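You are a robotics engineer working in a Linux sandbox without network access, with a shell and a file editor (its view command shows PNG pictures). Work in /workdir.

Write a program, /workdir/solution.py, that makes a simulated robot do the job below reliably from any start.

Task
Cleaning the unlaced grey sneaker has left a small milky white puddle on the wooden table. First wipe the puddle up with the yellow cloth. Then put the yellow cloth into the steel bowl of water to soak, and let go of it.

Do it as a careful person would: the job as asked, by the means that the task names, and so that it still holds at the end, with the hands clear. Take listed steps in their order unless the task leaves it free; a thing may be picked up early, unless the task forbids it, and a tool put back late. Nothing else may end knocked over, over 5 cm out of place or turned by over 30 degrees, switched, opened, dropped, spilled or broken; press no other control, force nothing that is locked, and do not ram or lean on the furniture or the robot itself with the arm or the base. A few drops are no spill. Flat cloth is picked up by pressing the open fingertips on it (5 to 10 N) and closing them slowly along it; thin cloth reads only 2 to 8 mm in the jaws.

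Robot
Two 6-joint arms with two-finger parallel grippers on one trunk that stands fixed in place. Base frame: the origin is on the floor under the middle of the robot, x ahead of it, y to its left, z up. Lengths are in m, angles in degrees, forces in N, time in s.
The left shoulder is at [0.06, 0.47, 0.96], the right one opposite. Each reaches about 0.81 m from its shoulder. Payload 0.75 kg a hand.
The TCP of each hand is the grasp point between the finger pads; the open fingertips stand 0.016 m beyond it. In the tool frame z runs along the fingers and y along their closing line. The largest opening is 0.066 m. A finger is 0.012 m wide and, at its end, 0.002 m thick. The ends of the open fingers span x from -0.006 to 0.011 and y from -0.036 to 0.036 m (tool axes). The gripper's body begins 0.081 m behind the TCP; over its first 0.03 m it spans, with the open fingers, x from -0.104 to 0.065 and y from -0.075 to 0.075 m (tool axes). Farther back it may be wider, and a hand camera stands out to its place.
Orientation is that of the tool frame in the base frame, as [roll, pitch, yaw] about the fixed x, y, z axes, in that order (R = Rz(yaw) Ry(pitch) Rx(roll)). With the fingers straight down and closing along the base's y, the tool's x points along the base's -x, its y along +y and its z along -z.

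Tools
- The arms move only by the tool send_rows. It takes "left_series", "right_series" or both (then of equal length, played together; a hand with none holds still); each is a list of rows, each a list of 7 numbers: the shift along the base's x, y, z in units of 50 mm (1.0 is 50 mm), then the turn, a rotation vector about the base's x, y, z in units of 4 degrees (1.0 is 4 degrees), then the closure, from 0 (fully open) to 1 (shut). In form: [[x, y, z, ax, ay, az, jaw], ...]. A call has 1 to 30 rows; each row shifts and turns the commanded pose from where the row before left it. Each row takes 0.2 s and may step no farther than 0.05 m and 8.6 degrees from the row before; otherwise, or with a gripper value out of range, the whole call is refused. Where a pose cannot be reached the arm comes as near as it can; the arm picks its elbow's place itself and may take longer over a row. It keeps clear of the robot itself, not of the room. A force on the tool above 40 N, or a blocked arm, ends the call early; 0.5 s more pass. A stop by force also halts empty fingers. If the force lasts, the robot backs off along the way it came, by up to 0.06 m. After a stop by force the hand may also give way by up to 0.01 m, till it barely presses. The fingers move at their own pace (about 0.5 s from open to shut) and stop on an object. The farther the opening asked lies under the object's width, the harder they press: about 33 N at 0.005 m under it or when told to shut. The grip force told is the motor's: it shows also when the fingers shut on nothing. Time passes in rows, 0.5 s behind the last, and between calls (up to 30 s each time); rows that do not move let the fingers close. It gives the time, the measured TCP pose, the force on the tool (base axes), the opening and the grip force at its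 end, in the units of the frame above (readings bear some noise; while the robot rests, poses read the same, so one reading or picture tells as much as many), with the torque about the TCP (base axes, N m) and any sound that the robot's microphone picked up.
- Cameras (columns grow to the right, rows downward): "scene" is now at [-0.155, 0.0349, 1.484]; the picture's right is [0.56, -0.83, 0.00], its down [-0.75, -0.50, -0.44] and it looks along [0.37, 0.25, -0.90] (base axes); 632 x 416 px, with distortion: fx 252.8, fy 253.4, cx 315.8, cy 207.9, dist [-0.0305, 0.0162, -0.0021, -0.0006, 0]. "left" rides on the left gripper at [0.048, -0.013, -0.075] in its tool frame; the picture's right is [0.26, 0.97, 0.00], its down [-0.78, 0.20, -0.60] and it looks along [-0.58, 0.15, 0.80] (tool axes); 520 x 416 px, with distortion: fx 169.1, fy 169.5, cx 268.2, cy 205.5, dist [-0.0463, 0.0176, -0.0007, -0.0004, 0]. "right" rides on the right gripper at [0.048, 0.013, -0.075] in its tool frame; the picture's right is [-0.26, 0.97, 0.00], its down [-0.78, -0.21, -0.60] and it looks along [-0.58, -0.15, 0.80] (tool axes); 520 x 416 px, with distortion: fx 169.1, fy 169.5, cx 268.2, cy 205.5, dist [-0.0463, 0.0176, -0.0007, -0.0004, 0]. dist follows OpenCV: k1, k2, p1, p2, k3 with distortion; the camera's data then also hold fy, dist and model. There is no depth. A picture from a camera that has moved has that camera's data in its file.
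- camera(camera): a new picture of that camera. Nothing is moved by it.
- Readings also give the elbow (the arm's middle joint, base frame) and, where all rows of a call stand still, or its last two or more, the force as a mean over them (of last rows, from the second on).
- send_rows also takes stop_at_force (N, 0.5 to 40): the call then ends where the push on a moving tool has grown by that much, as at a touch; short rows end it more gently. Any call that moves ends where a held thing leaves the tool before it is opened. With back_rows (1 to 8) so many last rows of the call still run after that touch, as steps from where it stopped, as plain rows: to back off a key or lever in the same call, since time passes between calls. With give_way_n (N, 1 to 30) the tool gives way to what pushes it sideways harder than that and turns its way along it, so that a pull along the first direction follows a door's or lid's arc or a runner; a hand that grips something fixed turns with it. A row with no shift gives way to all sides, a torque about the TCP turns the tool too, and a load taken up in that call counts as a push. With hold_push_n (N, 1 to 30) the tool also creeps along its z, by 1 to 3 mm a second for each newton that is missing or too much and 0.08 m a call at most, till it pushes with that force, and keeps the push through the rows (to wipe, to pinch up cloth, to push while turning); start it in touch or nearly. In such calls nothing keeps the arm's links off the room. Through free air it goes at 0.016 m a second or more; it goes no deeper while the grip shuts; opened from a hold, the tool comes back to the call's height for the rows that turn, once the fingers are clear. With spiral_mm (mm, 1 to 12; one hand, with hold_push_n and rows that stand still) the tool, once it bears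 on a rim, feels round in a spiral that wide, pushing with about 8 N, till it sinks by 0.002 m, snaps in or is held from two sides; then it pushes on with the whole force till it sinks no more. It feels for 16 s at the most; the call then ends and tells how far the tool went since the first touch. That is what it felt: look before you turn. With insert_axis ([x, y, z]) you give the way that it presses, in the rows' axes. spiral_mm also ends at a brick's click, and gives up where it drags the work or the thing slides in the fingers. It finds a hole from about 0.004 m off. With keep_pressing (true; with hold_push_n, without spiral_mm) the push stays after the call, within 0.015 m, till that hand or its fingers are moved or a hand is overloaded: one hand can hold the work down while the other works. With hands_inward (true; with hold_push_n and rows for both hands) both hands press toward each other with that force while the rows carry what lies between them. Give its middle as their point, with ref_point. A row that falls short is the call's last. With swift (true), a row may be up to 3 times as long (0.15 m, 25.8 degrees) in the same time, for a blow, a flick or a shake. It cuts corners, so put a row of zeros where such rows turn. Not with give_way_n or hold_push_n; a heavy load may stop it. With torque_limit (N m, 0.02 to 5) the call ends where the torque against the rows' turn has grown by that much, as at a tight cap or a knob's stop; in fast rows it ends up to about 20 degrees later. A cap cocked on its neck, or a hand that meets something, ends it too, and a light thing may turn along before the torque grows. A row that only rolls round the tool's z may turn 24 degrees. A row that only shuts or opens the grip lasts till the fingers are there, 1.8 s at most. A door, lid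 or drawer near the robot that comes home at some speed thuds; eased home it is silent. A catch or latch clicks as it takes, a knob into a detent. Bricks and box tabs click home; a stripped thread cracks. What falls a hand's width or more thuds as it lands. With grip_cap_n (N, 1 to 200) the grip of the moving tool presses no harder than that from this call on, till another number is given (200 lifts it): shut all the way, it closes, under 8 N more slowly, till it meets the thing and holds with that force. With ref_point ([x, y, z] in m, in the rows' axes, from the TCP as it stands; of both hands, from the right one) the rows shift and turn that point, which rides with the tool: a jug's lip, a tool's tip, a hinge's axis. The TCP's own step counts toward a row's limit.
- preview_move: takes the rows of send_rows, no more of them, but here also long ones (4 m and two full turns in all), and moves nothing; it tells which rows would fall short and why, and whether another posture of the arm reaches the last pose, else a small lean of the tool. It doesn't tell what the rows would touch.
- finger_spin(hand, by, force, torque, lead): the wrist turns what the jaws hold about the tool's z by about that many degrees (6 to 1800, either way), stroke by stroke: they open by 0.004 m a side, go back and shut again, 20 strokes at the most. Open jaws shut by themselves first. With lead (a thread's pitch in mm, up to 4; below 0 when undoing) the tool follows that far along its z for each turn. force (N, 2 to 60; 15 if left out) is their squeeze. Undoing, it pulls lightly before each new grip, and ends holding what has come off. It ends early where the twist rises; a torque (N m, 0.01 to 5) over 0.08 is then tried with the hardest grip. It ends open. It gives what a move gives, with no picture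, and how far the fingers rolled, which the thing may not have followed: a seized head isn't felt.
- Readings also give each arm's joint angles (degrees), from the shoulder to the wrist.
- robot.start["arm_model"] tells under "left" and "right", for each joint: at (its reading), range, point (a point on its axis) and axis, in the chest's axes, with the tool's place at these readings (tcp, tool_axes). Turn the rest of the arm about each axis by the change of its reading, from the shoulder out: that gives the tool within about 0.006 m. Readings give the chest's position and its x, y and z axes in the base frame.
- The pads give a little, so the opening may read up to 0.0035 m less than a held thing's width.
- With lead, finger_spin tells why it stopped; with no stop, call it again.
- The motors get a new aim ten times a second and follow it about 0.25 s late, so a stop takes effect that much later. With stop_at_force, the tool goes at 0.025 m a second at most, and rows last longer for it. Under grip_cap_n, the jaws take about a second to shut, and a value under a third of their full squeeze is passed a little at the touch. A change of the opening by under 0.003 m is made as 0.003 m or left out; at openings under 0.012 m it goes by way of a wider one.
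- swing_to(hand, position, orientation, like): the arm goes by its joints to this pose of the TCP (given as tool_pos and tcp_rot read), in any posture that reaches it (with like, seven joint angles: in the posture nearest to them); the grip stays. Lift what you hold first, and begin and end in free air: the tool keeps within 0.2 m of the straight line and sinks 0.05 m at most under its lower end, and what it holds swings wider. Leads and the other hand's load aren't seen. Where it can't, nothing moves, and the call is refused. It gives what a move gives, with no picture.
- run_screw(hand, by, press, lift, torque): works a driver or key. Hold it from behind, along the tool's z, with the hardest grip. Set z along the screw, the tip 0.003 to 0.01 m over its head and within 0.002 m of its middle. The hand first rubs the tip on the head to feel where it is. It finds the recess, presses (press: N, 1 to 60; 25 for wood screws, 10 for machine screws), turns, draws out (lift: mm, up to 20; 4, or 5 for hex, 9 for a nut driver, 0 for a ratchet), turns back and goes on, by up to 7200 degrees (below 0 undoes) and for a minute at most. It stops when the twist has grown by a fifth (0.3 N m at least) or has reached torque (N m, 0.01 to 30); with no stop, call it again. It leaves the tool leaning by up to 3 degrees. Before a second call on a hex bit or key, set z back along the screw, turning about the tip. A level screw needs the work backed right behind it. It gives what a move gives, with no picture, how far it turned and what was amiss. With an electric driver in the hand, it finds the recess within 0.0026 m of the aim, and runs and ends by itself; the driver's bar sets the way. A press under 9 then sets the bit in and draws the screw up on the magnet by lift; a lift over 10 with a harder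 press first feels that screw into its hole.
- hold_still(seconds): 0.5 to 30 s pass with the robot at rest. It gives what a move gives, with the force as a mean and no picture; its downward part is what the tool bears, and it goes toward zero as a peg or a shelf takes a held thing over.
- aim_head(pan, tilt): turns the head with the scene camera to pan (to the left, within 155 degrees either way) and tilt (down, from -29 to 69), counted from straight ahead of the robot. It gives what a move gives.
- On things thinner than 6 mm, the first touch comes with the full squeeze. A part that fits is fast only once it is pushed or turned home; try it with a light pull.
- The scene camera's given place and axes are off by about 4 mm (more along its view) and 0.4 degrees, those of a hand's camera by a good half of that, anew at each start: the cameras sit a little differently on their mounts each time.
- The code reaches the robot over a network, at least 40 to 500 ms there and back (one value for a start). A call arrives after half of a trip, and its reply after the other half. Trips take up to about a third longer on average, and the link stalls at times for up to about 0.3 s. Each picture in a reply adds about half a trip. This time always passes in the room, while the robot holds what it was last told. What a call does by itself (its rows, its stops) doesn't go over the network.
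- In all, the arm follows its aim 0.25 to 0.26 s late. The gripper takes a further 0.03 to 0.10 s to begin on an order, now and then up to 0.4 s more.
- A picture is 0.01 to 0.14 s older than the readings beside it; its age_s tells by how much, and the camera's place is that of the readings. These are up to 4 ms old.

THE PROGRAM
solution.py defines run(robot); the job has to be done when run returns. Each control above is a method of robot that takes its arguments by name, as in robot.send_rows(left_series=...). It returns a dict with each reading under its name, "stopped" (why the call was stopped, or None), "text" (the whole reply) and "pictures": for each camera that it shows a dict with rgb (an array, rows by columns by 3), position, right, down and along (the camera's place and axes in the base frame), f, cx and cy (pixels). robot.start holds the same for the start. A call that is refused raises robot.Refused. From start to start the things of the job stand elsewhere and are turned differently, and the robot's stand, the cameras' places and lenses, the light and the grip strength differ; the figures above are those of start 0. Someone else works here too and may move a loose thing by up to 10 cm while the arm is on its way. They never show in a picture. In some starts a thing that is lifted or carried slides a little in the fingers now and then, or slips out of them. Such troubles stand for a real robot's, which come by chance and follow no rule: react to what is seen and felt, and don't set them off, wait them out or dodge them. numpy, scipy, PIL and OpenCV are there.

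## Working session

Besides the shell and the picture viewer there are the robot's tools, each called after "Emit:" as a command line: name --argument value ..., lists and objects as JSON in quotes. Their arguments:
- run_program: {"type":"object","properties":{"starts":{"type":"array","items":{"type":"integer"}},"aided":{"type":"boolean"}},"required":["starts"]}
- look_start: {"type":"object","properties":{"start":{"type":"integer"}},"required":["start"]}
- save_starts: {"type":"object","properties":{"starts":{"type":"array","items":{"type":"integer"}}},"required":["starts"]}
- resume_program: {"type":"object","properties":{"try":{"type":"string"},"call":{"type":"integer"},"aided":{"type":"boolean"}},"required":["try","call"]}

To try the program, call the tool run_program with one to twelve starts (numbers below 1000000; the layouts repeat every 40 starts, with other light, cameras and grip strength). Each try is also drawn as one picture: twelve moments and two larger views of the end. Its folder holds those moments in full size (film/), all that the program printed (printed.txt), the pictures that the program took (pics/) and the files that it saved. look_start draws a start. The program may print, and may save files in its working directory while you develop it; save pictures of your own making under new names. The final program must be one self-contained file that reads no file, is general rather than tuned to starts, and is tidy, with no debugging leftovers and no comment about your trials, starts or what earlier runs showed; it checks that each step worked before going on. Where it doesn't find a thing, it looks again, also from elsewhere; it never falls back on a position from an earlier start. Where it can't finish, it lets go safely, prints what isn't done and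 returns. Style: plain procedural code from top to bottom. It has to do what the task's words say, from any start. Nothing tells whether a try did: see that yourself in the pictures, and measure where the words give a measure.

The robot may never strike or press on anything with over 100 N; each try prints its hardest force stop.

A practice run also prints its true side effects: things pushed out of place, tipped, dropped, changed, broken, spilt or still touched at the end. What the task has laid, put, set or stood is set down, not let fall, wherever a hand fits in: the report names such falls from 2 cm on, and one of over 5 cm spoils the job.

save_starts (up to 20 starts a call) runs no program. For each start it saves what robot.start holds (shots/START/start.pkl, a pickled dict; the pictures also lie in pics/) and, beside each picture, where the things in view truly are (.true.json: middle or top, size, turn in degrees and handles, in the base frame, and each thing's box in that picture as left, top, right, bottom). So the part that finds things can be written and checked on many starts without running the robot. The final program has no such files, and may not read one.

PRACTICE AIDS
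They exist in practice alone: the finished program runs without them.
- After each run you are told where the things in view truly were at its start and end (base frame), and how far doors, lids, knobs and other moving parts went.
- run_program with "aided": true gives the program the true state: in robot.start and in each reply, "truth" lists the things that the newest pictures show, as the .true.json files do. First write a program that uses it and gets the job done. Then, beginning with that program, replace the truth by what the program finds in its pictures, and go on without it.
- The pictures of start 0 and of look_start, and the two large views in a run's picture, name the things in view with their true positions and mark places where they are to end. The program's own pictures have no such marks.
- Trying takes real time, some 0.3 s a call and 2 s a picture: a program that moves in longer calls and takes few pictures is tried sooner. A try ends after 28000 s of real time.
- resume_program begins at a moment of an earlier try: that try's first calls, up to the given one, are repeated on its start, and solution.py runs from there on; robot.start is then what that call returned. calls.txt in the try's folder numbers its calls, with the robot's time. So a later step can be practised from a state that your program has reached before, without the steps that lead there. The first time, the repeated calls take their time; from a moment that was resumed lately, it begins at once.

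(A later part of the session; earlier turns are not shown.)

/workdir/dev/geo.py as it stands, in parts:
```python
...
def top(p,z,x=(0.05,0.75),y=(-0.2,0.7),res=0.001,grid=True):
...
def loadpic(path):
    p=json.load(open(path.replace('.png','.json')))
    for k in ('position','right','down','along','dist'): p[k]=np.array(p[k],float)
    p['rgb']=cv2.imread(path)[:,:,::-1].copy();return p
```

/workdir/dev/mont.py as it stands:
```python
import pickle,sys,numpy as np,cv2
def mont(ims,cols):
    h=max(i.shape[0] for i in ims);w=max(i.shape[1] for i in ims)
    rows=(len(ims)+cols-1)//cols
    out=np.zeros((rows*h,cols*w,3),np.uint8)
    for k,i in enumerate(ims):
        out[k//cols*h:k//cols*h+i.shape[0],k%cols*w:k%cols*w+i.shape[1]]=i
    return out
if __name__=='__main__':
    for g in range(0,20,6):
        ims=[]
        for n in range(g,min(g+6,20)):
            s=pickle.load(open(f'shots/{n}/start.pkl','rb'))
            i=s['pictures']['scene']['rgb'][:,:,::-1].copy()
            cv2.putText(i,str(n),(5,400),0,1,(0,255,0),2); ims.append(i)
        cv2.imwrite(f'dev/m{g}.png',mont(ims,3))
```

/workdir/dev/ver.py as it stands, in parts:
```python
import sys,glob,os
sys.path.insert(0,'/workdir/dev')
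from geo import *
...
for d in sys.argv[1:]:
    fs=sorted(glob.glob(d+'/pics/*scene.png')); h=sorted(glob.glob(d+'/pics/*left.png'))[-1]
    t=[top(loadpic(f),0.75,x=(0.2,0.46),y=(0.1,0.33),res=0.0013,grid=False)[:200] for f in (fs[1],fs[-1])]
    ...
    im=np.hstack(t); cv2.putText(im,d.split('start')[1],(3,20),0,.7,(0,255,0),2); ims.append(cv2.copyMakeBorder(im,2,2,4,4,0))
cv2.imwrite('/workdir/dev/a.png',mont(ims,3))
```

Emit:
resume_program --try "032_start35" --call 39

```text
start 35: the program ran to its end; ended at 99 s after 4 calls; force stops 0; side effects: none; picture: runs/040_start35/film.png
truly, at the start (base frame, m): microfibre cloth middle [0.352, 0.082, 0.768], its own corners [[0.213, 0.048, 0.753], [0.313, 0.041, 0.778], [0.458, 0.132, 0.764], [0.329, 0.154, 0.752]], 45% lying open; steel bowl middle [0.38, 0.383, 0.793], turned -43.0 degrees; shoe stacker middle [0.626, 0.139, 0.824], turned -46.0 degrees; horsehair brush middle [0.508, 0.48, 0.771], turned 1.0 degrees; unlaced sneaker middle [0.374, 0.63, 0.814], turned 45.0 degrees; laced sneaker middle [0.619, 0.134, 0.805], turned 51.0 degrees; microfibre cloth middle [0.578, 0.299, 0.762], its own corners [[0.567, 0.213, 0.757], [0.542, 0.352, 0.768], [0.644, 0.398, 0.752], [0.498, 0.345, 0.768]], 44% lying open
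truly, at the end (base frame, m): microfibre cloth middle [0.367, 0.373, 0.79], its own corners [[0.368, 0.361, 0.756], [0.437, 0.371, 0.774], [0.412, 0.407, 0.756], [0.378, 0.348, 0.756]], 17% lying open; steel bowl middle [0.38, 0.383, 0.793], turned -43.0 degrees; shoe stacker middle [0.626, 0.139, 0.824], turned -46.0 degrees; microfibre cloth middle [0.578, 0.299, 0.762], its own corners [[0.567, 0.213, 0.757], [0.542, 0.352, 0.768], [0.644, 0.398, 0.752], [0.498, 0.345, 0.768]], 44% lying open; laced sneaker middle [0.619, 0.134, 0.805], turned 51.0 degrees; horsehair brush middle [0.508, 0.48, 0.771], turned 1.0 degrees
```

Emit:
resume_program --try "032_start38" --call 38

```text
start 38: the program ran to its end; ended at 76 s after 4 calls; force stops 0; side effects: none; picture: runs/041_start38/film.png
truly, at the start (base frame, m): microfibre cloth middle [0.352, 0.082, 0.768], its own corners [[0.213, 0.048, 0.753], [0.313, 0.041, 0.778], [0.458, 0.132, 0.764], [0.329, 0.154, 0.752]], 45% lying open; steel bowl middle [0.378, 0.381, 0.793], turned -137.0 degrees; shoe stacker middle [0.626, 0.139, 0.824], turned -47.0 degrees; laced sneaker middle [0.619, 0.133, 0.805], turned 51.0 degrees; horsehair brush middle [0.508, 0.479, 0.771], turned 1.0 degrees
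truly, at the end (base frame, m): microfibre cloth middle [0.384, 0.381, 0.79], its own corners [[0.354, 0.391, 0.763], [0.454, 0.376, 0.832], [0.411, 0.384, 0.759], [0.362, 0.355, 0.759]], 16% lying open; steel bowl middle [0.378, 0.381, 0.793], turned -137.0 degrees; shoe stacker middle [0.626, 0.139, 0.824], turned -47.0 degrees; microfibre cloth middle [0.578, 0.299, 0.762], its own corners [[0.567, 0.213, 0.757], [0.542, 0.352, 0.768], [0.644, 0.398, 0.752], [0.498, 0.345, 0.768]], 44% lying open; laced sneaker middle [0.619, 0.133, 0.805], turned 51.0 degrees; horsehair brush middle [0.508, 0.479, 0.771], turned 1.0 degrees
```

Emit:
resume_program --try "032_start39" --call 38

```text
start 39: the program ran to its end; ended at 82 s after 4 calls; force stops 0; side effects: none; picture: runs/042_start39/film.png
truly, at the start (base frame, m): microfibre cloth middle [0.352, 0.082, 0.768], its own corners [[0.213, 0.048, 0.753], [0.313, 0.041, 0.778], [0.458, 0.132, 0.764], [0.329, 0.154, 0.752]], 45% lying open; steel bowl middle [0.353, 0.374, 0.793], turned 43.0 degrees; horsehair brush middle [0.508, 0.479, 0.771], turned 1.0 degrees; unlaced sneaker middle [0.375, 0.63, 0.814], turned 45.0 degrees; microfibre cloth middle [0.578, 0.299, 0.762], its own corners [[0.567, 0.213, 0.757], [0.542, 0.352, 0.768], [0.644, 0.398, 0.752], [0.498, 0.345, 0.768]], 44% lying open; shoe stacker middle [0.626, 0.139, 0.824], turned -47.0 degrees; shoe stacker middle [0.754, 0.462, 0.824], turned -44.0 degrees; laced sneaker middle [0.619, 0.133, 0.805], turned 51.0 degrees; shoe cleaner bottle middle [0.651, 0.694, 0.844], turned -57.0 degrees
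truly, at the end (base frame, m): microfibre cloth middle [0.342, 0.364, 0.79], its own corners [[0.34, 0.34, 0.756], [0.307, 0.378, 0.776], [0.385, 0.39, 0.756], [0.322, 0.347, 0.758]], 19% lying open; steel bowl middle [0.353, 0.374, 0.793], turned 43.0 degrees; shoe stacker middle [0.626, 0.139, 0.824], turned -47.0 degrees; microfibre cloth middle [0.578, 0.299, 0.762], its own corners [[0.567, 0.213, 0.757], [0.542, 0.352, 0.768], [0.644, 0.398, 0.752], [0.498, 0.345, 0.768]], 44% lying open; laced sneaker middle [0.619, 0.133, 0.805], turned 51.0 degrees; horsehair brush middle [0.508, 0.479, 0.771], turned 1.0 degrees
```

```bash
cd /workdir && cp dev/main.py solution.py && md5sum solution.py runs/031_start20/solution.py runs/032_start39/solution.py && python - <<'E'
import sys,glob,os
sys.path.insert(0,'/workdir/dev')
from geo import *
from mont import mont
ims=[]
for s in (21,23,26,28,30,31,32,35,38,39):
    d0=glob.glob(f'runs/03[12]_start{s}')[0]
    d1=sorted(glob.glob(f'runs/0*_start{s}'))[-1]
    a=top(loadpic(d0+'/pics/003_scene.png'),0.75,x=(0.12,0.38),y=(0.08,0.36))
    b=top(loadpic(sorted(glob.glob(d1+'/pics/*left.png'))[-1]),0.75,x=(0.12,0.38),y=(0.08,0.36))
    cv2.putText(a,f'{s} before',(90,30),0,.6,(0,255,0),2);cv2.putText(b,f'{s} after',(90,30),0,.6,(0,255,0),2)
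    ims+= [a,b]
cv2.imwrite('dev/a.png',mont(ims,6))
E
```

```text
4b980d3fa288bd20d47e4adbb444a7a5  solution.py
4b980d3fa288bd20d47e4adbb444a7a5  runs/031_start20/solution.py
4b980d3fa288bd20d47e4adbb444a7a5  runs/032_start39/solution.py
```

View /workdir/dev/a.png

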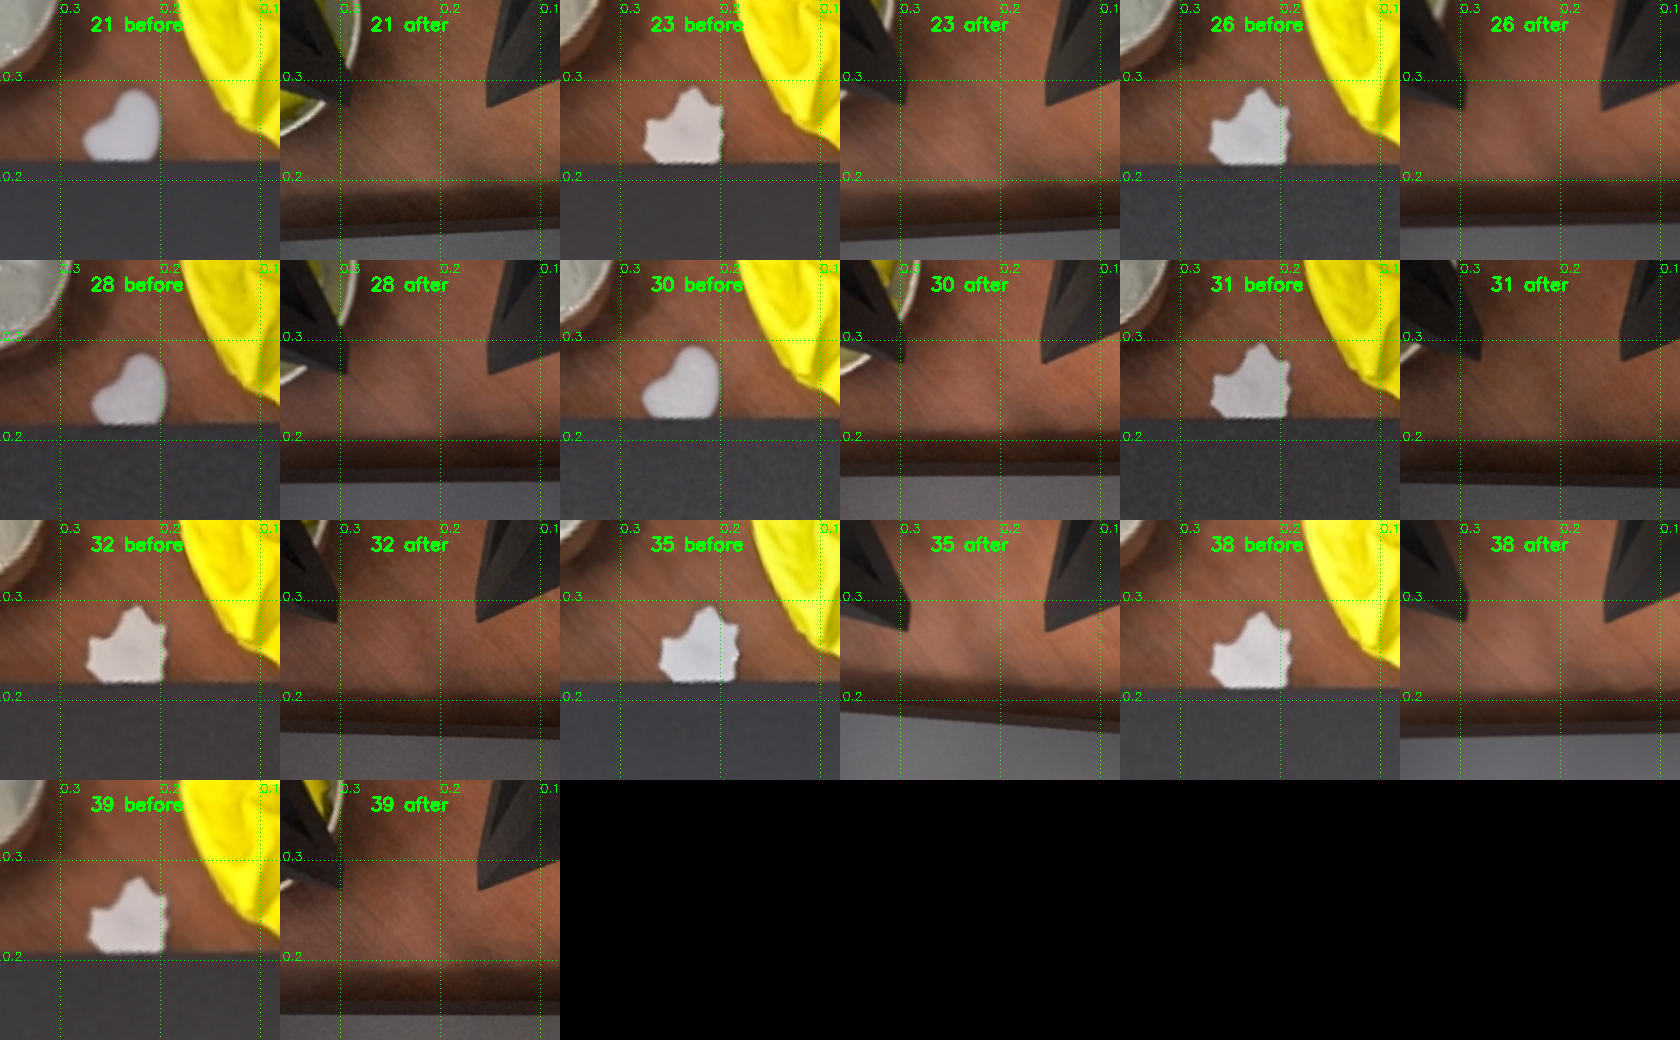

